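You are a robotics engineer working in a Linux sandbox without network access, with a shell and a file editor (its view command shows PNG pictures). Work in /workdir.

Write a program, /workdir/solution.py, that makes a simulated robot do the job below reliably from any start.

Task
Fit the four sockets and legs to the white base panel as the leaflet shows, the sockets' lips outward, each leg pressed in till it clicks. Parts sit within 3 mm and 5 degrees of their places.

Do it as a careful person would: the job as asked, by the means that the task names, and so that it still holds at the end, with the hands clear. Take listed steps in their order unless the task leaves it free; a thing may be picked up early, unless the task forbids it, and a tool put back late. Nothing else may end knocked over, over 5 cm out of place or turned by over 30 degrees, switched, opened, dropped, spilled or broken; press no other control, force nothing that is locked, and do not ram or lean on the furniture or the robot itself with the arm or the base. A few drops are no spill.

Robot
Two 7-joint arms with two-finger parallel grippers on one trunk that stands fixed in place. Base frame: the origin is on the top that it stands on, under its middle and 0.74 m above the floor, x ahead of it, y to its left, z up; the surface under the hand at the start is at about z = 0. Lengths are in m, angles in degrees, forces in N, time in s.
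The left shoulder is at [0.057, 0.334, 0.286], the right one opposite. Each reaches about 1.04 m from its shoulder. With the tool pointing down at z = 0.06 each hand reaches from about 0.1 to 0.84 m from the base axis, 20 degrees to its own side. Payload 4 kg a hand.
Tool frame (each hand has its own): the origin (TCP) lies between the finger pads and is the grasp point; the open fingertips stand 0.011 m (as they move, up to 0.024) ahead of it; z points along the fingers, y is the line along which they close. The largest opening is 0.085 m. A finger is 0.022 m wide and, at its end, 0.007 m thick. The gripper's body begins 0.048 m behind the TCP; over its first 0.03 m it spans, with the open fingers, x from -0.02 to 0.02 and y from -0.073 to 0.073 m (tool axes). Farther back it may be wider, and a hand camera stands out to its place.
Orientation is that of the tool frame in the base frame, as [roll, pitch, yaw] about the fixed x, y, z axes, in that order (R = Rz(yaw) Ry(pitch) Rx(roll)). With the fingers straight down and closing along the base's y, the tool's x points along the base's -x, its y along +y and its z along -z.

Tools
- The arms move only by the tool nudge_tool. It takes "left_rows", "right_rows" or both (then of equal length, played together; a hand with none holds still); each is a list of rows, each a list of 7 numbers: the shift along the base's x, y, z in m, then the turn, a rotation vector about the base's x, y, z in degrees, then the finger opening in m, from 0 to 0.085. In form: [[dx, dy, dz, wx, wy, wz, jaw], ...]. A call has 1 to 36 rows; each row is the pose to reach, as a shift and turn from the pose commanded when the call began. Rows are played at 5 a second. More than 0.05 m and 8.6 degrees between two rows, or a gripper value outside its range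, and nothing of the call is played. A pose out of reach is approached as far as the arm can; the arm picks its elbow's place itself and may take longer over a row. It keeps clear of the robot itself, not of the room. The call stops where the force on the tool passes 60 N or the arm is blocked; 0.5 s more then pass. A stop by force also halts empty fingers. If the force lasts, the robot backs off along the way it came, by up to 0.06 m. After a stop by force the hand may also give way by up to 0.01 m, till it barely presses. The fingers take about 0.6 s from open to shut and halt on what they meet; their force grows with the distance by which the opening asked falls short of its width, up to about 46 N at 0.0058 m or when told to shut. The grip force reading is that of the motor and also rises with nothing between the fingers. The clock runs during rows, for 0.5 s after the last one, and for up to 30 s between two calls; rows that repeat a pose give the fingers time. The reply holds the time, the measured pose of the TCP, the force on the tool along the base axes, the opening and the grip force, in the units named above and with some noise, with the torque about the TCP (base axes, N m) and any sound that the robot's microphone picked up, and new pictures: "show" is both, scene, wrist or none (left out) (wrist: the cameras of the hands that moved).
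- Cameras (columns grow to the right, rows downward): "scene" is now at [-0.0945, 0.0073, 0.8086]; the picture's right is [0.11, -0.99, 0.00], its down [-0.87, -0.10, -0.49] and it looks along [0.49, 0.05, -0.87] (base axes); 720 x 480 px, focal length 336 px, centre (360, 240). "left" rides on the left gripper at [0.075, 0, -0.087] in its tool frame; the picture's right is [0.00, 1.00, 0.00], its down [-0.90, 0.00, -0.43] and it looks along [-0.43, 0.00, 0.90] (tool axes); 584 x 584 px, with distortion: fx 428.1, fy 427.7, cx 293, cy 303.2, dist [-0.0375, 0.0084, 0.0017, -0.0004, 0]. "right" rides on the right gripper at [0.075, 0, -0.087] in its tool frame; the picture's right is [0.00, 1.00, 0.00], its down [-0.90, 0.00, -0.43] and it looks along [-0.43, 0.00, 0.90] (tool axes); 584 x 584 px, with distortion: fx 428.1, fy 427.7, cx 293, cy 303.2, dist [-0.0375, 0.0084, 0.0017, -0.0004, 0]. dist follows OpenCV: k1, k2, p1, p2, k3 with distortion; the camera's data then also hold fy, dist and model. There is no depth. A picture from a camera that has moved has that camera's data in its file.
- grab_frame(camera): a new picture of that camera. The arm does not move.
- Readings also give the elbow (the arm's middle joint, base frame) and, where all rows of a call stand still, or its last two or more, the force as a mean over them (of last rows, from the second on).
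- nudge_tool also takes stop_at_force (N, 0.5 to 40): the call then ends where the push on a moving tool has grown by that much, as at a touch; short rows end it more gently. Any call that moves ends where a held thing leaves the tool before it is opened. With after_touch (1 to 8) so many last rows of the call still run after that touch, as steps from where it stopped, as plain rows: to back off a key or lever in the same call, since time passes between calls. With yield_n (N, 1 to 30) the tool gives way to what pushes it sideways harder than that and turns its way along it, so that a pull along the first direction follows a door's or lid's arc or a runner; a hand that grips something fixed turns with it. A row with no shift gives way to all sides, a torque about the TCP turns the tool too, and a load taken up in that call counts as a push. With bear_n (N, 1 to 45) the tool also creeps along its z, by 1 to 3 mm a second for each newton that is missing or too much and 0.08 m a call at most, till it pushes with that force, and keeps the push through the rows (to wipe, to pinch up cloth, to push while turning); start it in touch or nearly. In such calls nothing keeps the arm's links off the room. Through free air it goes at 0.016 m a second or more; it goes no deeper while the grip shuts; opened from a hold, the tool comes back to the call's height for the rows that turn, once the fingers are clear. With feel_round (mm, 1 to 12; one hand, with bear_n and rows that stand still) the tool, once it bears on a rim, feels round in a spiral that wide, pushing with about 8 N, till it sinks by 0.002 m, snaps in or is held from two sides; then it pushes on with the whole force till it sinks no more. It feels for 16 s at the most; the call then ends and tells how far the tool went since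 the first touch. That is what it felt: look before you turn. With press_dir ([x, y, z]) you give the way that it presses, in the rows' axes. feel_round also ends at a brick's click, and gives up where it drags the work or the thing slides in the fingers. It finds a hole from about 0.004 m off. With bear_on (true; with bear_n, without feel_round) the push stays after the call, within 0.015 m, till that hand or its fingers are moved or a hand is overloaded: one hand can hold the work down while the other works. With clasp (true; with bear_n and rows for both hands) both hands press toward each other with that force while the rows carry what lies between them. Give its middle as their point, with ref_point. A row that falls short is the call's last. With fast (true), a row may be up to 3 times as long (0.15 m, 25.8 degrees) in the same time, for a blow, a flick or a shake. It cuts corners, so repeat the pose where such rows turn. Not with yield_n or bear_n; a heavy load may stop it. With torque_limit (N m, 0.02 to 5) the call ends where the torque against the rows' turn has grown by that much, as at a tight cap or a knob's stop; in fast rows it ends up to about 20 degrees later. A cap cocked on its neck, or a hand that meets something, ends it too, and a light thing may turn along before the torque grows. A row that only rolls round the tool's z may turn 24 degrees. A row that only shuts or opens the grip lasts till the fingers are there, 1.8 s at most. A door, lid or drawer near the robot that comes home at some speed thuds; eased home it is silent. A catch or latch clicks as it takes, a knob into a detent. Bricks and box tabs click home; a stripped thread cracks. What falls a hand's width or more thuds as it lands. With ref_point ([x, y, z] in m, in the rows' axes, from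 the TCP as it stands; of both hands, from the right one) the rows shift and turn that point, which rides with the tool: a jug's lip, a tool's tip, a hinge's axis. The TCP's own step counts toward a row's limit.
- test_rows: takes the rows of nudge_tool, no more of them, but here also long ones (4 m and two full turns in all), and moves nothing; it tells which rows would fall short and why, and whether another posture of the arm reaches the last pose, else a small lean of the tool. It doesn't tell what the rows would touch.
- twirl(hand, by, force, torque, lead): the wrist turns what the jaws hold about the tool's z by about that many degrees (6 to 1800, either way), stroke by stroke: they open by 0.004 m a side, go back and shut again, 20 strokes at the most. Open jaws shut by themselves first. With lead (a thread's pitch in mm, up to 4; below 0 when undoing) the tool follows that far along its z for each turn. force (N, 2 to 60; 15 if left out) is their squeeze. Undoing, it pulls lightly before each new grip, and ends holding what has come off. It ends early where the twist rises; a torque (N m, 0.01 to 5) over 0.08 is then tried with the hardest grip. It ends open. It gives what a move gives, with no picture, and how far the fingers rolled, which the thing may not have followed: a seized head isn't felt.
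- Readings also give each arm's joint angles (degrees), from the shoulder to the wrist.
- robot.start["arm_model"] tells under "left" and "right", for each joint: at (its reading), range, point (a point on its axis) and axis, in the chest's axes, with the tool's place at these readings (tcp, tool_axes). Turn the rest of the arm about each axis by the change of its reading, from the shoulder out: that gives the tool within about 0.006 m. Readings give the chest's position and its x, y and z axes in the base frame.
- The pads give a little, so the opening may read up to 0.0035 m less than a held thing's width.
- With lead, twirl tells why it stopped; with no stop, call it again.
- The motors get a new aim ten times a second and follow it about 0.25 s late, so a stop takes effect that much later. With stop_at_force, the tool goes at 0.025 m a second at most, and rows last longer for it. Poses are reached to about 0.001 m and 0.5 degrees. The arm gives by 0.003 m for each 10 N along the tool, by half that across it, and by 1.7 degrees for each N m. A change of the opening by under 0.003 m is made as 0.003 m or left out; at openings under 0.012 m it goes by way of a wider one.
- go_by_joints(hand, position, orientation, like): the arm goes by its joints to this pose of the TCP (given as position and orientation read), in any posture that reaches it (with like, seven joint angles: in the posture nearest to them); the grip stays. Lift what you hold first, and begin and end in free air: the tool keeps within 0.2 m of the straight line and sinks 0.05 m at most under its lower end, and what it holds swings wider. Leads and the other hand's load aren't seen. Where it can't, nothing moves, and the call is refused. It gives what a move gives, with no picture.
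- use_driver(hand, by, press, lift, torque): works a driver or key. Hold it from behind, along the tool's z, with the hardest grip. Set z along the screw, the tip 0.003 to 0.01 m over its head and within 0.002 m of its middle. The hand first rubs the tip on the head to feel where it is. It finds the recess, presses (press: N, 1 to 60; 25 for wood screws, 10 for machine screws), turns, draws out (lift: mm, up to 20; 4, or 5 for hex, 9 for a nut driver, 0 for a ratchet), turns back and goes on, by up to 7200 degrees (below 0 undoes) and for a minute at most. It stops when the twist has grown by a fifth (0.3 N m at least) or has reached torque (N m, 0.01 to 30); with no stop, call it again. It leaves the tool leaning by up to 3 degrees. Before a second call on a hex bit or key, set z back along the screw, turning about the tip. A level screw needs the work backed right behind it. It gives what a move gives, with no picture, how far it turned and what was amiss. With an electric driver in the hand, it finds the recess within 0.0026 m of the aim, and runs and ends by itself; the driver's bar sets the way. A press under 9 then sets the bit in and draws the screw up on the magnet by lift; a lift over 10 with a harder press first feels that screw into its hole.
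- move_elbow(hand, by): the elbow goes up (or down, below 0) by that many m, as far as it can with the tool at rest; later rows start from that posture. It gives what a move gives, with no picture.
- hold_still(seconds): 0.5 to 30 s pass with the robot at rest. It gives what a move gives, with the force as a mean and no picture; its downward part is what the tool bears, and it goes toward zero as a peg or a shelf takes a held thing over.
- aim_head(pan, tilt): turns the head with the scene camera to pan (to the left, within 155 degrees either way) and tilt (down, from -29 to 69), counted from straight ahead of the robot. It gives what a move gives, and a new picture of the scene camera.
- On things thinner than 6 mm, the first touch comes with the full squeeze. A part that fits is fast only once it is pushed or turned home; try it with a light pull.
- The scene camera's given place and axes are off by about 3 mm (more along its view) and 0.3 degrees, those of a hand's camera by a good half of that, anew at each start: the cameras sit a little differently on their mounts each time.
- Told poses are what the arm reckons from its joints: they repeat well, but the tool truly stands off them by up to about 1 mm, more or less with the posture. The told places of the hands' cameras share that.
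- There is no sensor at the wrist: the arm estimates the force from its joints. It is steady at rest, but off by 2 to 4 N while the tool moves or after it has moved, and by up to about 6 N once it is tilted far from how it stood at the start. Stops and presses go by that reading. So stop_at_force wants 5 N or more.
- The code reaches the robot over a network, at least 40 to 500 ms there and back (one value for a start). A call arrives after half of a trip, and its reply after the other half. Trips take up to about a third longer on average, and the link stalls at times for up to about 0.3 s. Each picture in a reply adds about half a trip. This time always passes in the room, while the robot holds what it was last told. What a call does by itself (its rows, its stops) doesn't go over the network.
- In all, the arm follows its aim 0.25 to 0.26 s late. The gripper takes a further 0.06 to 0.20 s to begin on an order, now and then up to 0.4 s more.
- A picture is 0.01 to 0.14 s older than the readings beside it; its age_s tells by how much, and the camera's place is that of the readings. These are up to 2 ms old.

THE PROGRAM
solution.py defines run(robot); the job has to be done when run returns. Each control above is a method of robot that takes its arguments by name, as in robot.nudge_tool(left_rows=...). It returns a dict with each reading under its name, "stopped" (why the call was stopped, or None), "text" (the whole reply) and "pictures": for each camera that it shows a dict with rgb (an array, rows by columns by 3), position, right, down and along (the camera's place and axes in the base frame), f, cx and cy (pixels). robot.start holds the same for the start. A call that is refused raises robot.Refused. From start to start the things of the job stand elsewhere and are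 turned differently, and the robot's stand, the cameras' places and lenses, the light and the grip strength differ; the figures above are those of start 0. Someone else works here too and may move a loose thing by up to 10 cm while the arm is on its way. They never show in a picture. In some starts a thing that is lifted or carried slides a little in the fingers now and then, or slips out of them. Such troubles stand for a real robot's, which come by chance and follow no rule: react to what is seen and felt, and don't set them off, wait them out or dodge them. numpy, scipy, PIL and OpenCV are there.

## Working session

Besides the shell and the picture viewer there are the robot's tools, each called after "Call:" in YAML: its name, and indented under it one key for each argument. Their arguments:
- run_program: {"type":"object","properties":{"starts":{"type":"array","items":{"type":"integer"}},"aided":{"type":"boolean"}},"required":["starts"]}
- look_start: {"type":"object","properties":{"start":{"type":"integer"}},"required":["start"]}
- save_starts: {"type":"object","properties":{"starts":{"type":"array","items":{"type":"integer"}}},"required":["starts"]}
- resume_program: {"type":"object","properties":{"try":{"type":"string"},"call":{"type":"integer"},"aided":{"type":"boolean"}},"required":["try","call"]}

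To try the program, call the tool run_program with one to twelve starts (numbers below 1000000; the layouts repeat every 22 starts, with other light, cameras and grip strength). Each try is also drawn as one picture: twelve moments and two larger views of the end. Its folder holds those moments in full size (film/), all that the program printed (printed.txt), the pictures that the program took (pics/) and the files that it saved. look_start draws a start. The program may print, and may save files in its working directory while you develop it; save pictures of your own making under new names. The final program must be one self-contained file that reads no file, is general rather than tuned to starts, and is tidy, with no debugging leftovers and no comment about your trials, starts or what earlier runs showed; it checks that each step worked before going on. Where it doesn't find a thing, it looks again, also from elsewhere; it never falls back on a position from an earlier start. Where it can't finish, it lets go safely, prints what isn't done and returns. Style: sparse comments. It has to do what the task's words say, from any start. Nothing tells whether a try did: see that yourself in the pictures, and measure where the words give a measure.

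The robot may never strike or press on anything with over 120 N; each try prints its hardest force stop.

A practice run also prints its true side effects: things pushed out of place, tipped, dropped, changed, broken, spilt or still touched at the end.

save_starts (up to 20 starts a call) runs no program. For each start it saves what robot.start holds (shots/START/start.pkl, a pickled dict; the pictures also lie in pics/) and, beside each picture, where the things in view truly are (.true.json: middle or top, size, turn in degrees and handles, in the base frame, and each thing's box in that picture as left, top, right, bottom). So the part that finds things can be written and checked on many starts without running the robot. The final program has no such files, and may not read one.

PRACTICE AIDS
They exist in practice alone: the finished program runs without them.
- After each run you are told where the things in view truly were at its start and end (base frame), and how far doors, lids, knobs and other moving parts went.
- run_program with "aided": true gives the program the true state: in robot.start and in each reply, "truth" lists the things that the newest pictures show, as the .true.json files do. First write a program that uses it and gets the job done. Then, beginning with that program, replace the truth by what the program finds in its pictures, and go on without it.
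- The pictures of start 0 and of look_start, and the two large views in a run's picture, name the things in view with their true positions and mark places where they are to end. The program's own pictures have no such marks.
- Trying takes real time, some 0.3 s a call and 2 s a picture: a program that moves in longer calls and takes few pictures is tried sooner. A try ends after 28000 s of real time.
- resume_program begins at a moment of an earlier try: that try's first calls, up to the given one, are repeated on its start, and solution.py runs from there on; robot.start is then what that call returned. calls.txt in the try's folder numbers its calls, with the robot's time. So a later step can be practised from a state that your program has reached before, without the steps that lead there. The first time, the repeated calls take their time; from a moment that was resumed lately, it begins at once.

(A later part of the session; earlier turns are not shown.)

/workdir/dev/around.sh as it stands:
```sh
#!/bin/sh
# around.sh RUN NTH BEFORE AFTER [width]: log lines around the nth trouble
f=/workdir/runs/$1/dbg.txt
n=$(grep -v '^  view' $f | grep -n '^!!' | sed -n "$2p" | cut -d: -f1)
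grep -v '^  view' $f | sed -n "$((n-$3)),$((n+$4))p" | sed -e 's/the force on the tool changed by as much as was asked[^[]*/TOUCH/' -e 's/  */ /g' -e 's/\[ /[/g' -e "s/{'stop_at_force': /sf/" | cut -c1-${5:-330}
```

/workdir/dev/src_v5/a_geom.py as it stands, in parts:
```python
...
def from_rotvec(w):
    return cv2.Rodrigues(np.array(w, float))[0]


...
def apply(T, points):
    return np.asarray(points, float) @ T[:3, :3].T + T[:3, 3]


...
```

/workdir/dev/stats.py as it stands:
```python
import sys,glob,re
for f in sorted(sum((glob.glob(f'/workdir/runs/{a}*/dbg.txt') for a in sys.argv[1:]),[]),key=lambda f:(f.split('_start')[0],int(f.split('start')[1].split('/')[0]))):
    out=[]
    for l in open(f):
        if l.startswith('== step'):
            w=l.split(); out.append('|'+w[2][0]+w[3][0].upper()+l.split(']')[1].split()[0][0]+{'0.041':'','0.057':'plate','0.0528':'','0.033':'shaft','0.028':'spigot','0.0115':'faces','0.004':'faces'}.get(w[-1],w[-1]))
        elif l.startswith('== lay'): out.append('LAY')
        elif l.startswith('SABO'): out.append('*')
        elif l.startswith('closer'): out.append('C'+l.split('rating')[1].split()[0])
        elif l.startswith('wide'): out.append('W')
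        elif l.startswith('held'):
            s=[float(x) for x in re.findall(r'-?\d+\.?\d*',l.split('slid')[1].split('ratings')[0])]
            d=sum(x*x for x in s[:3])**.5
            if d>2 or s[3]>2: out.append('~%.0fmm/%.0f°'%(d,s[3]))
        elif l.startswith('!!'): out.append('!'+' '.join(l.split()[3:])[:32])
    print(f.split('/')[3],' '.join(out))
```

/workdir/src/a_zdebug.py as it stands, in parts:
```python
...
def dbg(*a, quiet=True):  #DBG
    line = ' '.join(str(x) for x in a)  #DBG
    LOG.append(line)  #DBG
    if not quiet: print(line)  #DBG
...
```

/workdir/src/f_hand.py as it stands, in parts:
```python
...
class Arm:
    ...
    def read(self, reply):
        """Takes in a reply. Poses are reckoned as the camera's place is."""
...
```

Call:
run_program:
  starts: [1000,1001,1002,1003,1004,1005,1006,1007,1008,1009,1010,1011]

```text
start 1000: the program ran to its end; ended at 511 s after 176 calls; force stops 0; side effects: none; picture: runs/025_start1000/film.png
truly, at the start (base frame, m): cabinet base panel middle [0.465, 0.0, 0.009], turned 90.0 degrees; leg socket middle [0.413, -0.473, 0.022], turned 86.0 degrees; leg socket middle [0.37, -0.248, 0.029], turned -157.0 degrees; leg socket middle [0.421, 0.248, 0.03], turned 39.0 degrees; leg socket middle [0.359, 0.422, 0.034], turned 91.0 degrees; plinth leg middle [0.555, -0.39, 0.041], turned 91.0 degrees; plinth leg middle [0.554, -0.3, 0.041], turned 91.0 degrees; plinth leg middle [0.55, 0.295, 0.041], turned 90.0 degrees; plinth leg middle [0.55, 0.385, 0.041], turned 90.0 degrees; leg parts board middle [0.48, 0.34, 0.02], turned 90.0 degrees; leg parts board middle [0.485, -0.346, 0.02], turned 91.0 degrees; leg leaflet middle [0.175, 0.019, 0.133], turned 91.0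 degrees
truly, at the end (base frame, m): cabinet base panel middle [0.465, 0.0, 0.009], turned 90.0 degrees; leg socket middle [0.55, -0.166, 0.028], turned -90.0 degrees; leg socket middle [0.38, -0.166, 0.028], turned -90.0 degrees; leg socket middle [0.38, 0.166, 0.028], turned 90.0 degrees; leg socket middle [0.55, 0.167, 0.028], turned 90.0 degrees; plinth leg middle [0.38, -0.15, 0.079], turned -180.0 degrees; plinth leg middle [0.55, -0.15, 0.079], turned 156.0 degrees; plinth leg middle [0.55, 0.15, 0.079], turned 24.0 degrees; plinth leg middle [0.38, 0.15, 0.079], turned 0.0 degrees; leg parts board middle [0.485, -0.346, 0.02], turned 91.0 degrees; leg parts board middle [0.48, 0.34, 0.02], turned 90.0 degrees
Done: four sockets and four legs are in.

start 1001: the program ran to its end; ended at 488 s after 176 calls; force stops 0; side effects: none; picture: runs/025_start1001/film.png
truly, at the start (base frame, m): cabinet base panel middle [0.454, 0.005, 0.009], turned 88.0 degrees; leg socket middle [0.342, -0.477, 0.021], turned 103.0 degrees; leg socket middle [0.412, -0.284, 0.034], turned 131.0 degrees; leg socket middle [0.63, 0.184, 0.021], turned -64.0 degrees; leg socket middle [0.385, 0.461, 0.021], turned -9.0 degrees; plinth leg middle [0.548, -0.388, 0.041], turned 98.0 degrees; plinth leg middle [0.535, -0.298, 0.041], turned 98.0 degrees; plinth leg middle [0.549, 0.289, 0.041], turned 89.0 degrees; plinth leg middle [0.551, 0.379, 0.041], turned 89.0 degrees; leg parts board middle [0.48, 0.336, 0.02], turned 89.0 degrees; leg leaflet middle [0.184, -0.008, 0.133], turned 94.0 degrees; leg parts board middle [0.472, -0.353, 0.02], turned 98.0 degrees
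truly, at the end (base frame, m): cabinet base panel middle [0.454, 0.005, 0.009], turned 88.0 degrees; leg socket middle [0.533, -0.164, 0.028], turned -92.0 degrees; leg socket middle [0.363, -0.158, 0.028], turned -92.0 degrees; leg socket middle [0.545, 0.168, 0.028], turned 88.0 degrees; leg socket middle [0.375, 0.175, 0.028], turned 88.0 degrees; plinth leg middle [0.364, -0.142, 0.079], turned -170.0 degrees; plinth leg middle [0.534, -0.148, 0.079], turned 154.0 degrees; plinth leg middle [0.544, 0.152, 0.079], turned 22.0 degrees; plinth leg middle [0.375, 0.158, 0.079], turned -2.0 degrees; leg parts board middle [0.472, -0.353, 0.02], turned 98.0 degrees; leg parts board middle [0.48, 0.336, 0.02], turned 89.0 degrees
Done: four sockets and four legs are in.

start 1002: the program ran to its end; ended at 448 s after 170 calls; force stops 0; side effects: none; picture: runs/025_start1002/film.png
truly, at the start (base frame, m): cabinet base panel middle [0.491, 0.03, 0.009], turned 91.0 degrees; leg socket middle [0.404, -0.48, 0.021], turned -9.0 degrees; leg socket middle [0.369, -0.265, 0.034], turned 47.0 degrees; leg socket middle [0.555, 0.487, 0.021], turned 153.0 degrees; leg socket middle [0.412, 0.398, 0.035], turned -52.0 degrees; plinth leg middle [0.55, -0.385, 0.041], turned 90.0 degrees; plinth leg middle [0.55, -0.295, 0.041], turned 90.0 degrees; plinth leg middle [0.545, 0.294, 0.041], turned 90.0 degrees; plinth leg middle [0.544, 0.384, 0.041], turned 90.0 degrees; leg parts board middle [0.475, 0.338, 0.02], turned 90.0 degrees; leg parts board middle [0.48, -0.34, 0.02], turned 90.0 degrees; leg leaflet middle [0.163, 0.026, 0.133], turned 91.0 degrees
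truly, at the end (base frame, m): cabinet base panel middle [0.491, 0.03, 0.009], turned 91.0 degrees; leg socket middle [0.579, -0.135, 0.028], turned -89.0 degrees; leg socket middle [0.409, -0.138, 0.028], turned -89.0 degrees; leg socket middle [0.573, 0.197, 0.028], turned 91.0 degrees; leg socket middle [0.403, 0.194, 0.028], turned 91.0 degrees; plinth leg middle [0.409, -0.122, 0.079], turned -179.0 degrees; plinth leg middle [0.578, -0.119, 0.079], turned 158.0 degrees; plinth leg middle [0.573, 0.181, 0.079], turned 25.0 degrees; plinth leg middle [0.403, 0.178, 0.079], turned 0.0 degrees; leg parts board middle [0.48, -0.34, 0.02], turned 90.0 degrees; leg parts board middle [0.475, 0.338, 0.02], turned 90.0 degrees
Done: four sockets and four legs are in.

start 1003: the program ran to its end; ended at 477 s after 167 calls; force stops 0; side effects: none; picture: runs/025_start1003/film.png
truly, at the start (base frame, m): cabinet base panel middle [0.474, -0.014, 0.009], turned 95.0 degrees; leg socket middle [0.366, -0.482, 0.021], turned 139.0 degrees; leg socket middle [0.639, -0.148, 0.021], turned 94.0 degrees; leg socket middle [0.314, 0.294, 0.021], turned 81.0 degrees; leg socket middle [0.435, 0.253, 0.031], turned 96.0 degrees; plinth leg middle [0.56, -0.398, 0.041], turned 95.0 degrees; plinth leg middle [0.553, -0.309, 0.041], turned 95.0 degrees; plinth leg middle [0.55, 0.295, 0.041], turned 90.0 degrees; plinth leg middle [0.55, 0.385, 0.041], turned 90.0 degrees; leg parts board middle [0.48, 0.34, 0.02], turned 90.0 degrees; leg leaflet middle [0.163, -0.028, 0.133], turned 92.0 degrees; leg parts board middle [0.487, -0.359, 0.02], turned 95.0 degrees
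truly, at the end (base frame, m): cabinet base panel middle [0.474, -0.014, 0.009], turned 95.0 degrees; leg socket middle [0.404, -0.187, 0.028], turned -85.0 degrees; leg socket middle [0.574, -0.172, 0.028], turned -85.0 degrees; leg socket middle [0.544, 0.159, 0.028], turned 95.0 degrees; leg socket middle [0.374, 0.144, 0.028], turned 95.0 degrees; plinth leg middle [0.403, -0.171, 0.079], turned 173.0 degrees; plinth leg middle [0.572, -0.155, 0.079], turned 160.0 degrees; plinth leg middle [0.545, 0.143, 0.079], turned 17.0 degrees; plinth leg middle [0.376, 0.128, 0.079], turned -8.0 degrees; leg parts board middle [0.487, -0.359, 0.02], turned 95.0 degrees; leg parts board middle [0.48, 0.34, 0.02], turned 90.0 degrees
Done: four sockets and four legs are in.

start 1004: the program ran to its end; ended at 525 s after 178 calls; force stops 0; side effects: none; picture: runs/025_start1004/film.png
truly, at the start (base frame, m): cabinet base panel middle [0.467, -0.006, 0.009], turned 99.0 degrees; leg socket middle [0.318, -0.473, 0.021], turned -9.0 degrees; leg socket middle [0.65, -0.082, 0.021], turned -110.0 degrees; leg socket middle [0.47, 0.237, 0.033], turned 135.0 degrees; leg socket middle [0.397, 0.439, 0.021], turned 25.0 degrees; plinth leg middle [0.531, -0.408, 0.041], turned 87.0 degrees; plinth leg middle [0.536, -0.318, 0.041], turned 87.0 degrees; plinth leg middle [0.576, 0.307, 0.041], turned 101.0 degrees; plinth leg middle [0.559, 0.396, 0.041], turned 101.0 degrees; leg leaflet middle [0.175, -0.004, 0.133], turned 94.0 degrees; leg parts board middle [0.499, 0.338, 0.02], turned 101.0 degrees; leg parts board middle [0.463, -0.359, 0.02], turned 87.0 degrees
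truly, at the end (base frame, m): cabinet base panel middle [0.467, -0.006, 0.009], turned 99.0 degrees; leg socket middle [0.409, -0.184, 0.028], turned -81.0 degrees; leg socket middle [0.577, -0.158, 0.028], turned -81.0 degrees; leg socket middle [0.525, 0.171, 0.028], turned 99.0 degrees; leg socket middle [0.357, 0.145, 0.028], turned 99.0 degrees; plinth leg middle [0.406, -0.168, 0.079], turned 177.0 degrees; plinth leg middle [0.574, -0.142, 0.079], turned 152.0 degrees; plinth leg middle [0.36, 0.128, 0.079], turned -3.0 degrees; plinth leg middle [0.528, 0.155, 0.079], turned 21.0 degrees; leg parts board middle [0.463, -0.359, 0.02], turned 87.0 degrees; leg parts board middle [0.499, 0.338, 0.02], turned 101.0 degrees
Done: four sockets and four legs are in.

start 1005: the program ran to its end; ended at 1028 s after 347 calls; force stops 0; side effects: lg leg0 on the floor; picture: runs/025_start1005/film.png
truly, at the start (base frame, m): cabinet base panel middle [0.444, -0.025, 0.009], turned 89.0 degrees; leg socket middle [0.372, -0.409, 0.035], turned 179.0 degrees; leg socket middle [0.389, -0.244, 0.026], turned 147.0 degrees; leg socket middle [0.384, 0.19, 0.027], turned -131.0 degrees; leg socket middle [0.399, 0.403, 0.03], turned -37.0 degrees; plinth leg middle [0.524, -0.411, 0.041], turned 89.0 degrees; plinth leg middle [0.525, -0.321, 0.041], turned 89.0 degrees; plinth leg middle [0.532, 0.269, 0.041], turned 89.0 degrees; plinth leg middle [0.533, 0.359, 0.041], turned 89.0 degrees; leg parts board middle [0.463, 0.315, 0.02], turned 89.0 degrees; leg parts board middle [0.455, -0.365, 0.02], turned 89.0 degrees; leg leaflet middle [0.181, 0.022, 0.133], turned 89.0 degrees
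truly, at the end (base frame, m): cabinet base panel middle [0.444, -0.025, 0.009], turned 89.0 degrees; leg socket middle [0.527, -0.192, 0.028], turned -91.0 degrees; leg socket middle [0.357, -0.19, 0.028], turned -91.0 degrees; leg socket middle [0.361, 0.142, 0.028], turned 89.0 degrees; leg socket middle [0.531, 0.141, 0.028], turned 89.0 degrees; plinth leg middle [0.527, -0.176, 0.079], turned -57.0 degrees; plinth leg middle [0.531, 0.124, 0.079], turned 23.0 degrees; plinth leg middle [0.36, 0.126, 0.079], turned -13.0 degrees; leg parts board middle [0.455, -0.365, 0.02], turned 89.0 degrees; leg parts board middle [0.463, 0.315, 0.02], turned 89.0 degrees
Trouble: the leg left the fingers
Trouble: the leg left the fingers
Trouble: the leg left the fingers
Trouble: found no leg that can be taken
Trouble: found no leg that can be taken
Trouble: found no leg that can be taken
Not done: the near right leg, the click of the near right leg

start 1006: the program ran to its end; ended at 482 s after 168 calls; force stops 0; side effects: none; picture: runs/025_start1006/film.png
truly, at the start (base frame, m): cabinet base panel middle [0.574, -0.018, 0.009], turned 89.0 degrees; leg socket middle [0.592, -0.518, 0.021], turned -49.0 degrees; leg socket middle [0.483, -0.396, 0.035], turned -136.0 degrees; leg socket middle [0.542, 0.21, 0.025], turned 153.0 degrees; leg socket middle [0.431, 0.274, 0.021], turned -93.0 degrees; plinth leg middle [0.613, -0.421, 0.041], turned 79.0 degrees; plinth leg middle [0.63, -0.333, 0.041], turned 79.0 degrees; plinth leg middle [0.664, 0.275, 0.041], turned 89.0 degrees; plinth leg middle [0.666, 0.365, 0.041], turned 89.0 degrees; leg parts board middle [0.553, -0.364, 0.02], turned 79.0 degrees; leg leaflet middle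 [0.247, -0.017, 0.133], turned 100.0 degrees; leg parts board middle [0.596, 0.321, 0.02], turned 89.0 degrees
truly, at the end (base frame, m): cabinet base panel middle [0.574, -0.018, 0.009], turned 89.0 degrees; leg socket middle [0.656, -0.187, 0.028], turned -91.0 degrees; leg socket middle [0.486, -0.183, 0.028], turned -91.0 degrees; leg socket middle [0.492, 0.15, 0.028], turned 89.0 degrees; leg socket middle [0.662, 0.146, 0.028], turned 89.0 degrees; plinth leg middle [0.486, -0.166, 0.079], turned 180.0 degrees; plinth leg middle [0.656, -0.17, 0.079], turned 132.0 degrees; plinth leg middle [0.662, 0.13, 0.079], turned 61.0 degrees; plinth leg middle [0.492, 0.133, 0.079], turned -2.0 degrees; leg parts board middle [0.553, -0.364, 0.02], turned 79.0 degrees; leg parts board middle [0.596, 0.321, 0.02], turned 89.0 degrees
Done: four sockets and four legs are in.

start 1007: the program ran to its end; ended at 465 s after 176 calls; force stops 0; side effects: none; picture: runs/025_start1007/film.png
truly, at the start (base frame, m): cabinet base panel middle [0.485, -0.006, 0.009], turned 91.0 degrees; leg socket middle [0.297, -0.448, 0.021], turned 101.0 degrees; leg socket middle [0.355, -0.273, 0.025], turned 140.0 degrees; leg socket middle [0.481, 0.491, 0.021], turned 88.0 degrees; leg socket middle [0.465, 0.223, 0.021], turned 3.0 degrees; plinth leg middle [0.532, -0.412, 0.041], turned 92.0 degrees; plinth leg middle [0.528, -0.322, 0.041], turned 92.0 degrees; plinth leg middle [0.55, 0.295, 0.041], turned 90.0 degrees; plinth leg middle [0.55, 0.385, 0.041], turned 90.0 degrees; leg parts board middle [0.48, 0.34, 0.02], turned 90.0 degrees; leg leaflet middle [0.165, 0.026, 0.133], turned 91.0 degrees; leg parts board middle [0.46,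 -0.37, 0.02], turned 92.0 degrees
truly, at the end (base frame, m): cabinet base panel middle [0.485, -0.005, 0.009], turned 91.0 degrees; leg socket middle [0.572, -0.171, 0.028], turned -89.0 degrees; leg socket middle [0.402, -0.173, 0.028], turned -89.0 degrees; leg socket middle [0.567, 0.162, 0.028], turned 91.0 degrees; leg socket middle [0.398, 0.16, 0.028], turned 90.0 degrees; plinth leg middle [0.402, -0.156, 0.079], turned -180.0 degrees; plinth leg middle [0.572, -0.154, 0.079], turned 157.0 degrees; plinth leg middle [0.568, 0.146, 0.079], turned 24.0 degrees; plinth leg middle [0.398, 0.144, 0.079], turned 1.0 degrees; leg parts board middle [0.46, -0.37, 0.02], turned 92.0 degrees; leg parts board middle [0.48, 0.34, 0.02], turned 90.0 degrees
Done: four sockets and four legs are in.

start 1008: the program ran to its end; ended at 562 s after 196 calls; force stops 0; side effects: none; picture: runs/025_start1008/film.png
truly, at the start (base frame, m): cabinet base panel middle [0.465, 0.0, 0.009], turned 90.0 degrees; leg socket middle [0.331, -0.428, 0.021], turned -72.0 degrees; leg socket middle [0.333, -0.278, 0.021], turned 92.0 degrees; leg socket middle [0.356, 0.241, 0.021], turned 175.0 degrees; leg socket middle [0.304, 0.369, 0.021], turned -115.0 degrees; plinth leg middle [0.568, -0.403, 0.041], turned 89.0 degrees; plinth leg middle [0.57, -0.313, 0.041], turned 89.0 degrees; plinth leg middle [0.55, 0.295, 0.041], turned 90.0 degrees; plinth leg middle [0.55, 0.385, 0.041], turned 90.0 degrees; leg parts board middle [0.48, 0.34, 0.02], turned 90.0 degrees; leg leaflet middle [0.177, -0.012, 0.133], turned 93.0 degrees; leg parts board middle [0.499, -0.357, 0.02], turned 89.0 degrees
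truly, at the end (base frame, m): cabinet base panel middle [0.465, 0.0, 0.009], turned 90.0 degrees; leg socket middle [0.38, -0.167, 0.028], turned -90.0 degrees; leg socket middle [0.55, -0.167, 0.028], turned -90.0 degrees; leg socket middle [0.38, 0.167, 0.028], turned 90.0 degrees; leg socket middle [0.55, 0.166, 0.028], turned 90.0 degrees; plinth leg middle [0.38, -0.15, 0.079], turned -180.0 degrees; plinth leg middle [0.55, -0.15, 0.079], turned 168.0 degrees; plinth leg middle [0.55, 0.149, 0.079], turned 24.0 degrees; plinth leg middle [0.38, 0.15, 0.079], turned 0.0 degrees; leg parts board middle [0.499, -0.357, 0.02], turned 89.0 degrees; leg parts board middle [0.48, 0.34, 0.02], turned 90.0 degrees
Trouble: the socket left the fingers
Done: four sockets and four legs are in.

start 1009: the program ran to its end; ended at 547 s after 191 calls; force stops 0; side effects: none; picture: runs/025_start1009/film.png
truly, at the start (base frame, m): cabinet base panel middle [0.474, -0.024, 0.009], turned 94.0 degrees; leg socket middle [0.434, -0.359, 0.035], turned -84.0 degrees; leg socket middle [0.515, -0.244, 0.021], turned 6.0 degrees; leg socket middle [0.404, 0.21, 0.032], turned -53.0 degrees; leg socket middle [0.387, 0.455, 0.021], turned 115.0 degrees; plinth leg middle [0.584, -0.403, 0.041], turned 94.0 degrees; plinth leg middle [0.578, -0.313, 0.041], turned 94.0 degrees; plinth leg middle [0.539, 0.275, 0.041], turned 94.0 degrees; plinth leg middle [0.533, 0.365, 0.041], turned 94.0 degrees; leg parts board middle [0.466, 0.316, 0.02], turned 94.0 degrees; leg leaflet middle [0.178, 0.009, 0.133], turned 93.0 degrees; leg parts board middle [0.511, -0.363, 0.02], turned 94.0 degrees
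truly, at the end (base frame, m): cabinet base panel middle [0.474, -0.024, 0.009], turned 94.0 degrees; leg socket middle [0.4, -0.196, 0.028], turned -86.0 degrees; leg socket middle [0.57, -0.185, 0.028], turned -86.0 degrees; leg socket middle [0.378, 0.136, 0.028], turned 94.0 degrees; leg socket middle [0.548, 0.147, 0.028], turned 94.0 degrees; plinth leg middle [0.399, -0.18, 0.079], turned -176.0 degrees; plinth leg middle [0.568, -0.168, 0.079], turned 159.0 degrees; plinth leg middle [0.549, 0.131, 0.079], turned 28.0 degrees; plinth leg middle [0.379, 0.119, 0.079], turned -8.0 degrees; leg parts board middle [0.511, -0.363, 0.02], turned 94.0 degrees; leg parts board middle [0.466, 0.316, 0.02], turned 94.0 degrees
Trouble: the socket isn't where it was
Done: four sockets and four legs are in.

start 1010: the program ran to its end; ended at 502 s after 168 calls; force stops 0; side effects: none; picture: runs/025_start1010/film.png
truly, at the start (base frame, m): cabinet base panel middle [0.465, 0.0, 0.009], turned 90.0 degrees; leg socket middle [0.364, -0.498, 0.021], turned 118.0 degrees; leg socket middle [0.413, -0.289, 0.031], turned -89.0 degrees; leg socket middle [0.407, 0.224, 0.025], turned 19.0 degrees; leg socket middle [0.527, 0.477, 0.021], turned 135.0 degrees; plinth leg middle [0.571, -0.401, 0.041], turned 98.0 degrees; plinth leg middle [0.559, -0.312, 0.041], turned 98.0 degrees; plinth leg middle [0.55, 0.295, 0.041], turned 90.0 degrees; plinth leg middle [0.55, 0.385, 0.041], turned 90.0 degrees; leg parts board middle [0.48, 0.34, 0.02], turned 90.0 degrees; leg leaflet middle [0.173, 0.028, 0.133], turned 92.0 degrees; leg parts board middle [0.496, -0.366, 0.02], turned 98.0 degrees
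truly, at the end (base frame, m): cabinet base panel middle [0.465, 0.0, 0.009], turned 90.0 degrees; leg socket middle [0.55, -0.166, 0.028], turned -90.0 degrees; leg socket middle [0.38, -0.167, 0.028], turned -90.0 degrees; leg socket middle [0.38, 0.166, 0.028], turned 90.0 degrees; leg socket middle [0.55, 0.166, 0.028], turned 90.0 degrees; plinth leg middle [0.38, -0.15, 0.079], turned -180.0 degrees; plinth leg middle [0.55, -0.15, 0.079], turned 168.0 degrees; plinth leg middle [0.55, 0.15, 0.079], turned 24.0 degrees; plinth leg middle [0.38, 0.15, 0.079], turned -1.0 degrees; leg parts board middle [0.496, -0.366, 0.02], turned 98.0 degrees; leg parts board middle [0.48, 0.34, 0.02], turned 90.0 degrees
Done: four sockets and four legs are in.

start 1011: the program ran to its end; ended at 537 s after 175 calls; force stops 0; side effects: none; picture: runs/025_start1011/film.png
truly, at the start (base frame, m): cabinet base panel middle [0.482, 0.022, 0.009], turned 88.0 degrees; leg socket middle [0.617, -0.197, 0.021], turned 24.0 degrees; leg socket middle [0.397, -0.239, 0.021], turned 175.0 degrees; leg socket middle [0.65, 0.181, 0.021], turned -92.0 degrees; leg socket middle [0.335, 0.408, 0.031], turned -30.0 degrees; plinth leg middle [0.551, -0.399, 0.041], turned 92.0 degrees; plinth leg middle [0.548, -0.309, 0.041], turned 92.0 degrees; plinth leg middle [0.55, 0.295, 0.041], turned 90.0 degrees; plinth leg middle [0.55, 0.385, 0.041], turned 90.0 degrees; leg parts board middle [0.48, 0.34, 0.02], turned 90.0 degrees; leg parts board middle [0.48, -0.356, 0.02], turned 92.0 degrees; leg leaflet middle [0.173, -0.009, 0.133], turned 92.0 degrees
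truly, at the end (base frame, m): cabinet base panel middle [0.482, 0.022, 0.009], turned 88.0 degrees; leg socket middle [0.562, -0.147, 0.028], turned -92.0 degrees; leg socket middle [0.392, -0.142, 0.028], turned -92.0 degrees; leg socket middle [0.572, 0.185, 0.028], turned 88.0 degrees; leg socket middle [0.402, 0.191, 0.028], turned 88.0 degrees; plinth leg middle [0.392, -0.126, 0.079], turned 178.0 degrees; plinth leg middle [0.562, -0.131, 0.079], turned 154.0 degrees; plinth leg middle [0.572, 0.169, 0.079], turned 34.0 degrees; plinth leg middle [0.402, 0.174, 0.079], turned -1.0 degrees; leg parts board middle [0.48, -0.356, 0.02], turned 92.0 degrees; leg parts board middle [0.48, 0.34, 0.02], turned 90.0 degrees
Done: four sockets and four legs are in.
```

```bash
cd /workdir; python3 dev/stats.py 025; grep -c leant runs/025*/dbg.txt | grep -v ':0'; for i in 1 2 3; do dev/around.sh 025_start1005 $i 9 0 260; echo; done; grep -n '^found leg\|^closer' runs/025_start1005/dbg.txt | cut -c1-150 | tail -22
```

```text
025_start1000 |rS2 |lS0 |lS1 |rS3 |lL1 |rL3 |lL0 |rL2
025_start1001 |lS1 |rS2 |lS0 |rS3 |lL1 |rL3 |lL0 |rL2 ~0mm/2°
025_start1002 |rS2 |lS0 |lS1 |rS3 |lL1 |rL3 |lL0 |rL2
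025_start1003 |rS3 |lS0 |rS2 |lS1 |lL1 |rL3 |rL2 |lL0
025_start1004 |lS1 |rS3 |lS0 |rS2 |rL3 |lL1 |rL2 |lL0
025_start1005 |lS0 ~1mm/2° |rS2 |rS3 |lS1 |lL1 ~3mm/1° |rL3 !leg left the fingers |rL3shaft |rL2 !leg left the fingers |rL2 !leg left the fingers |lL0 ~6mm/2° !no leg that can be taken !no leg that can be taken C0.00 C0.00 C0.04 !no leg that can be taken C0.00 C0.02 C0.00 C0.10
025_start1006 |lS0 |rS2 |lS1 |rS3 |lL0 |lL0 |rL3 |rL2
025_start1007 |lS0 |rS2 |lS1 |rS3 |lL1 |rL3 |lL0 |rL2
025_start1008 |lS0 |lS1 !socket left the fingers |lS1 |rS2 ~0mm/4° |rS3 |lL1 ~0mm/4° |rL3 |lL0 |rL2
025_start1009 |rS3 ~3mm/2° |lS0 |rS2 |lS1 !socket isn't where it was |lS1 |lL1 |rL3 |lL0 ~0mm/3° |rL2
025_start1010 |lS0 ~11mm/3° ~1mm/7° ~1mm/4° |rS2 |lS1 ~1mm/4° |rS3 ~4mm/0° |lL1 |rL3 |lL0 |rL2 ~2mm/5°
025_start1011 |lS1 |rS3 |rS2 |lS0 |lL1 |rL3 |lL0 |rL2
lying leg moved [-0.1 -0.1 0.1 -0. 0. 0. ] rating 0.37
 r t288.6 n8 [0.577 -0.323 0.047] off [-0. -0.1 -0.4 -0.1 -0.1 -0.1] F [0.5 -1.6 1.2] gap 0.0683 sf10} q [-2, 61, -5, 60, 4, 82, -4]
 r t290.5 n4 [0.577 -0.323 0.048] off [0.1 -0.1 -0.1 -0.1 -0.1 -0.1] F [0.5 -1.7 1.4] gap 0.0526 q [-2, 61, -5, 60, 4, 82, -4]
 r t291.9 n4 [0.577 -0.323 0.108] off [0.1 -0. 0.2 -0. -0. 0. ] F [-0.1 -0.5 -0.5] gap 0.0526 q [-2, 56, -5, 58, 3, 89, -4]
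held leg slid [-0.4 0.2 0.6] turned 0.5 ratings [0.4 0.3 0.26 0.19 0.14 0.13]
 r t296.7 n19 [0.455 -0.333 0.178] off [-0.1 -0.8 0.2 0. 0.3 0.1] F [-0.5 -0.4 -1.7] gap 0.0526 q [-78, 51, -63, 119, -16, 35, 105]
held leg slid [0.4 0.1 -0.5] turned 0.0 ratings [0.38 0.37 0.36 0.32 0.27 0.26]
panel moved [0.4 -2.7 -1.4] mm [-0.1 -0.1 0. ] deg support 0.70 seat 0.52
 r t299.4 n11 [0.504 -0.228 0.187] off [-20.1 -43.3 23.6 -4.3 1.6 0.3] F [-0.8 1. -1.2] gap 0.0445 stopped in row 7 (right hand): the held thing left the tool; the commanded pose is now the q [-67, 64, -69, 121, -21, 18, 107]
!! t299 the leg left the fingers

 r t408.2 n10 [0.606 -0.413 0.121] off [-0.3 -0.3 -0.4 -0.3 -0.4 -0.2] F [-0.7 -0.6 1.8] gap 0.085 q [-8, 60, -2, 45, 4, 96, 6]
lying leg moved [-0.1 -0.2 0.3 -0.3 0.3 -0.6] rating 0.33
 r t409.9 n4 [0.591 -0.413 0.084] off [-0.2 -0.2 -0.7 -0.1 0. -0. ] F [0.3 0. -0.8] gap 0.0679 q [-8, 61, -2, 52, 4, 90, 5]
lying leg moved [0.1 0. -0.2 -0.1 -0.1 0.1] rating 0.29
 r t412.3 n8 [0.575 -0.413 0.047] off [-0.3 -0.3 -0.6 -0.1 -0.2 -0.1] F [0.8 -0.6 0.4] gap 0.0679 sf10} q [-8, 61, -2, 59, 4, 83, 5]
 r t413.9 n4 [0.576 -0.413 0.047] off [-0. -0.3 -0. -0.1 -0.2 -0.1] F [0.8 -0.5 0.6] gap 0.0526 q [-8, 61, -2, 59, 4, 83, 5]
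 r t415.4 n4 [0.576 -0.413 0.108] off [0.5 0.4 0.5 -0. -0.1 0. ] F [-0.4 -0.3 -0.2] gap 0.0526 q [-8, 57, -2, 56, 4, 89, 5]
held leg slid [-0.5 0.1 -0. ] turned 0.6 ratings [0.35 0.23 0.18 0.17 0.16 0.13]
 r t419.2 n26 [0.47 -0.373 0.16 ] off [77.9 -28.2 -18.1 -29.8 32.2 -28.3] F [0.7 -0.3 0.1] gap 0.0437 stopped in row 15 (right hand): the held thing left the tool; the commanded pose is now th q [-39, 44, -30, 86, -5, 77, 73]
!! t419 the leg left the fingers

 r t469.5 n16 [0.457 -0.516 0.108] off [-0.2 0. -0.4 0.2 -0.1 0.1] F [-1.2 -0.6 1.7] gap 0.085 q [-34, 41, 4, 90, -21, 67, -34]
lying leg moved [-0.7 -0.1 -0.5 -0. 0. -0. ] rating 0.37
 r t471.1 n4 [0.454 -0.5 0.072] off [-0. 0.1 0.3 -0.1 0.1 0.1] F [-0.8 -0.2 0.6] gap 0.0683 q [-33, 44, 4, 94, -22, 61, -33]
lying leg moved [-0.3 -0.4 0.4 -0.1 -0. -0.2] rating 0.35
 r t473.4 n8 [0.452 -0.485 0.035] off [0.1 -0. 0. -0.1 0.1 -0.1] F [-1. -1. 1.] gap 0.0683 sf10} q [-32, 47, 3, 98, -24, 54, -32]
 r t475.1 n4 [0.452 -0.485 0.035] off [-0. -0.2 -0.1 -0.1 0.1 -0. ] F [-0.9 -1. 1.1] gap 0.0526 q [-32, 47, 3, 98, -24, 54, -32]
 r t476.6 n4 [0.452 -0.485 0.095] off [0.3 -0.5 0.1 0. 0. -0. ] F [-0.3 -0.2 -0.5] gap 0.0526 q [-32, 40, 4, 96, -23, 62, -35]
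held leg slid [-1.1 0.1 0.4] turned 0.2 ratings [0.41 0.27 0.25 0.23 0.23 0.11]
 r t481.2 n23 [0.417 -0.402 0.16 ] off [9.3 -21.6 -10.8 -7.6 17.7 -20.9] F [0.1 0.4 0.4] gap 0.0441 stopped in row 19 (right hand): the held thing left the tool; the commanded pose is now th q [-54, 42, -30, 97, -13, 71, 57]
!! t481 the leg left the fingers

28:found leg [ 578.  -322.7   39.4] mm [ 22.5 -86.8 -24.4] deg
29:found leg [ 577.1 -412.6   39.6] mm [-20.7 -87.2  20. ] deg
53:found leg [585.2 359.4  40.2] mm [ -6.4 -88.8   5.5] deg
54:found leg [584.1 269.3  40.2] mm [ 19.3 -87.6 -20.6] deg
264:found leg [ 577.5 -412.5   39.5] mm [ 19.6 -87.7 -20.1] deg
265:found leg [ 477.  -285.8  116.5] mm [-139.8  113.2   -0.4] deg
279:found leg [585.  359.3  40.7] mm [-23.7 -86.6  23.1] deg
357:found leg [ 453.3 -485.7   27.8] mm [-65.7 -68.  -61.6] deg
371:found leg [585.1 359.3  40.1] mm [-11.6 -88.5  10.6] deg
417:found leg [585.3 359.4  40.3] mm [-22.5 -86.9  21.9] deg
464:found leg [585.4 359.5  39.8] mm [-22.6 -86.5  22. ] deg
625:closer [ 0.675 -0.575  0.053] 3 rating 0.00 socket [ 668.2 -594.7   67.2] mm [-134.6  115.4   29.3] deg
633:closer [ 0.694 -0.603  0.035] 3 rating 0.00 socket [ 661.  -631.9   40.2] mm [68.4 55.4 25.7] deg
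688:closer [0.414 0.152 0.037] 3 rating 0.04 leg [386.6 145.5  76.7] mm [-158.4    4.8  -58. ] deg
730:closer [ 0.694 -0.594  0.042] 3 rating 0.00 socket [ 675.5 -623.9   32.3] mm [-77.8  43.  -39.8] deg
739:closer [0.413 0.154 0.031] 3 rating 0.02 socket [381.9 150.9  24.3] mm [136.4  25.6 113.3] deg
791:closer [ 0.171 -0.187  0.034] 0 rating 0.00 socket [ 171.5 -187.5   34.2] mm [0. 0. 0.] deg
798:closer [0.416 0.155 0.042] 3 rating 0.10 leg [384.8 145.2  79.6] mm [-162.2  -24.9  -63.1] deg
```

View /workdir/runs/025_start1005/film.png

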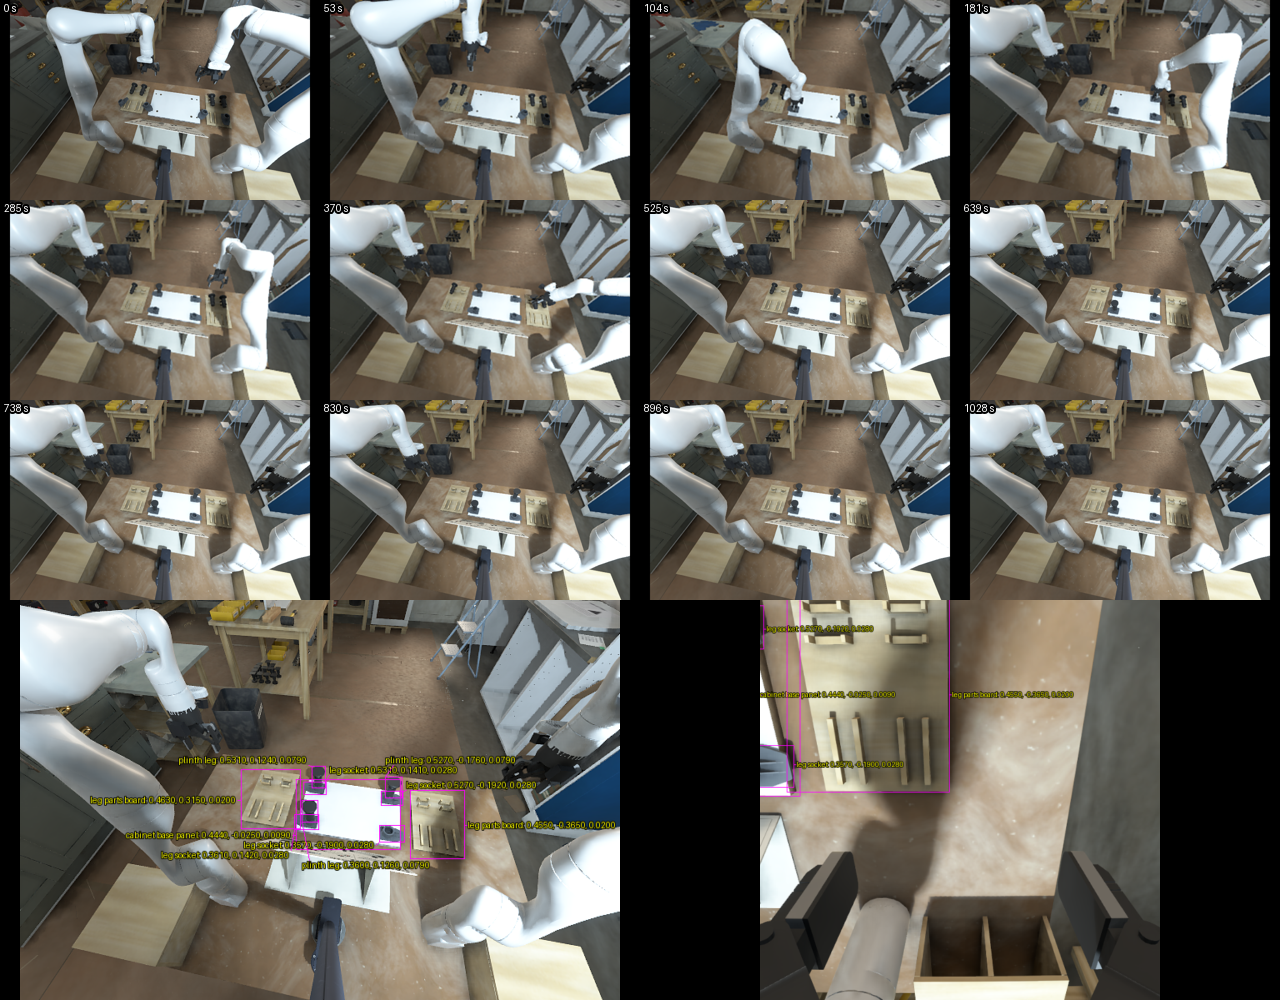

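```bash
cd /workdir && cat > dev/t_drops.py <<'E'
import glob,re,sys,numpy as np
num=lambda s:[float(x) for x in re.findall(r'-?\d+\.?\d*',s)]
from scipy.spatial.transform import Rotation as R
rows=[]
for f in sorted(glob.glob('/workdir/runs/*/dbg.txt')):
    run=f.split('/')[3]
    if run<(sys.argv[1] if len(sys.argv)>1 else '015'): continue
    L=open(f).read().split('\n'); known=[]
    def mid(l):
        v=num(l[l.index('['):]); return np.array(v[:3])/1e3+R.from_rotvec(np.radians(v[3:6])).apply([0,0,.048])
    for i,l in enumerate(L):
        if l.startswith('found leg') or (l.startswith('closer') and ' leg ' in l and float(l.split('rating')[1].split()[0])>.2): known.append(mid(l if l[0]=='f' else l.split(' leg ')[1]))
        if l.startswith('!!') and 'leg left' in l:
            k=i-1; sab=any('SABO' in x for x in L[i-3:i])
            while not re.match(r'  [lr] t',L[k]): k-=1
            p=np.array(num(L[k][L[k].index('['):])[:3]); new=None
            for m in L[i+1:]:
                if m.startswith('== step') : break
                if m.startswith('found leg') or (m.startswith('closer') and ' leg ' in m and float(m.split('rating')[1].split()[0])>.2):
                    q=mid(m if m[0]=='f' else m.split(' leg ')[1])
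                    if all(np.linalg.norm(q-o)>.006 for o in known): new=q
            print(run,'forced' if sab else 'natural',p,None if new is None else (new.round(3),'d %.2f'%np.linalg.norm((new-p)[:2])))
E
python3 dev/t_drops.py; python3 -c "import mujoco" 2>&1 | tail -1
```

```text
015_start10 natural [0.444 0.378 0.341] (array([0.569, 0.383, 0.041]), 'd 0.13')
015_start8 natural [0.528 0.353 0.143] (array([0.535, 0.333, 0.035]), 'd 0.02')
015_start8 natural [ 0.628 -0.398  0.101] None
016_start8 natural [0.571 0.176 0.162] (array([0.519, 0.215, 0.034]), 'd 0.06')
016_start8 natural [0.457 0.27  0.367] (array([0.409, 0.287, 0.042]), 'd 0.05')
016_start8 natural [0.45  0.104 0.134] (array([0.43 , 0.035, 0.04 ]), 'd 0.07')
017_start11 forced [0.547 0.294 0.129] None
017_start12 natural [ 0.601 -0.295  0.108] None
017_start12 forced [ 0.575 -0.126  0.163] None
017_start12 forced [0.568 0.192 0.183] (array([0.486, 0.276, 0.034]), 'd 0.12')
017_start12 natural [ 0.496 -0.336  0.158] (array([ 0.441, -0.347,  0.037]), 'd 0.06')
017_start13 forced [0.538 0.296 0.137] (array([0.576, 0.297, 0.041]), 'd 0.04')
017_start13 forced [0.621 0.302 0.107] None
017_start13 natural [ 0.611 -0.396  0.108] (array([ 0.577, -0.399,  0.04 ]), 'd 0.03')
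017_start13 natural [ 0.395 -0.236  0.186] (array([ 0.382, -0.376,  0.044]), 'd 0.14')
017_start14 forced [0.517 0.324 0.169] (array([0.492, 0.275, 0.027]), 'd 0.06')
017_start14 forced [ 0.408 -0.345  0.186] (array([ 0.466, -0.273,  0.028]), 'd 0.09')
018_start17 forced [0.598 0.385 0.101] (array([0.563, 0.386, 0.041]), 'd 0.04')
018_start17 forced [0.422 0.325 0.174] (array([0.504, 0.25 , 0.029]), 'd 0.11')
018_start18 forced [0.466 0.347 0.157] (array([0.446, 0.345, 0.035]), 'd 0.02')
018_start18 natural [0.382 0.323 0.176] (array([0.314, 0.345, 0.03 ]), 'd 0.07')
018_start18 natural [0.324 0.34  0.108] (array([0.244, 0.223, 0.021]), 'd 0.14')
018_start19 forced [ 0.513 -0.319  0.186] (array([ 0.528, -0.278,  0.029]), 'd 0.04')
018_start19 forced [0.433 0.294 0.171] (array([0.317, 0.176, 0.025]), 'd 0.17')
018_start19 forced [ 0.415 -0.326  0.169] (array([ 0.407, -0.313,  0.042]), 'd 0.02')
018_start19 forced [ 0.408 -0.34   0.162] (array([ 0.119, -0.433,  0.023]), 'd 0.30')
018_start20 forced [0.486 0.296 0.189] (array([0.477, 0.32 , 0.069]), 'd 0.03')
018_start20 forced [ 0.508 -0.36   0.152] (array([ 0.453, -0.374,  0.034]), 'd 0.06')
018_start21 forced [0.579 0.3   0.117] (array([0.539, 0.293, 0.041]), 'd 0.04')
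018_start21 forced [ 0.387 -0.3    0.177] (array([ 0.393, -0.361,  0.042]), 'd 0.06')
018_start21 forced [ 0.391 -0.335  0.118] (array([ 0.359, -0.333,  0.041]), 'd 0.03')
018_start22 forced [ 0.608 -0.283  0.109] (array([ 0.574, -0.292,  0.042]), 'd 0.04')
019_start3 natural [0.425 0.305 0.175] (array([0.464, 0.338, 0.035]), 'd 0.05')
019_start6 natural [ 0.325 -0.282  0.108] (array([ 0.336, -0.214,  0.021]), 'd 0.07')
019_start6 natural [ 0.395 -0.32   0.155] (array([ 0.333, -0.331,  0.021]), 'd 0.06')
023_start524 natural [0.383 0.322 0.189] (array([0.302, 0.363, 0.026]), 'd 0.09')
023_start527 natural [ 0.603 -0.399  0.109] (array([ 0.579, -0.398,  0.041]), 'd 0.02')
023_start539 natural [0.598 0.286 0.102] (array([0.565, 0.287, 0.042]), 'd 0.03')
023_start539 natural [ 0.487 -0.342  0.16 ] (array([ 0.509, -0.415,  0.028]), 'd 0.08')
023_start554 natural [0.62  0.282 0.109] (array([0.58 , 0.282, 0.041]), 'd 0.04')
025_start1005 natural [ 0.504 -0.228  0.187] (array([ 0.477, -0.286,  0.069]), 'd 0.06')
025_start1005 natural [ 0.47  -0.373  0.16 ] (array([ 0.448, -0.438,  0.029]), 'd 0.07')
025_start1005 natural [ 0.417 -0.402  0.16 ] None
```

```bash
cd /workdir && grep -c leant runs/023_start544/calls.txt; sed -n '20,24p;165,170p' runs/023_start544/calls.txt | cut -c1-260; python3 dev/t_elbow.py | grep 025_ | head -5; grep -h '^press\|height' runs/025*/dbg.txt | awk '/^press/{print $4,$5}' | sort -n | sed -n '1p;$p'; grep -h '^socket.*height\|^leg.*height' runs/025*/dbg.txt | awk '{print $1,$4}' | sort -k1,1 -k2,2n | awk '{a[$1]=a[$1]" "$2} END{for(k in a)print k,a[k]}'
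```

```text
0
20 85.4 s nudge_tool
21 87.2 s nudge_tool
22 89.9 s nudge_tool
23 91.9 s nudge_tool
24 93.5 s nudge_tool
165 483.2 s nudge_tool
166 485.0 s nudge_tool
167 486.6 s nudge_tool
168 488.2 s nudge_tool
169 493.8 s nudge_tool
170 495.3 s go_by_joints
025_start1006 ('l', array([0.401, 0.577, 0.297]), [-35.0, 89.0, -43.0, 130.0, 43.0, -78.0, 54.0], array([ 0.254,  0.297, -0.558]))
15 click
39 click
socket  -0.3 -0.2 -0.1 -0.1 0.1 0.3 0.3 0.3 0.3 0.3 0.3 0.3 0.4 0.4 0.4 0.4 0.4 0.4 0.4 0.5 0.5 0.5 0.5 0.5 0.5 0.5 0.5 0.6 0.6 0.6 0.6 0.6 0.7 0.8 0.8 0.8 0.9 0.9 0.9 0.9 0.9 1.0 1.0 1.1 1.2 1.3 1.3 1.5
leg  -0.4 -0.0 0.0 0.3 0.6 0.6 0.7 0.7 0.7 0.8 0.8 0.9 0.9 0.9 1.0 1.1 1.2 1.2 1.3 1.3 1.3 1.4 1.4 1.4 1.4 1.5 1.5 1.5 1.5 1.6 1.7 1.7 1.7 1.7 1.7 1.7 1.8 1.8 1.9 1.9 1.9 2.0 2.0 2.0 2.1 2.8 2.9
```

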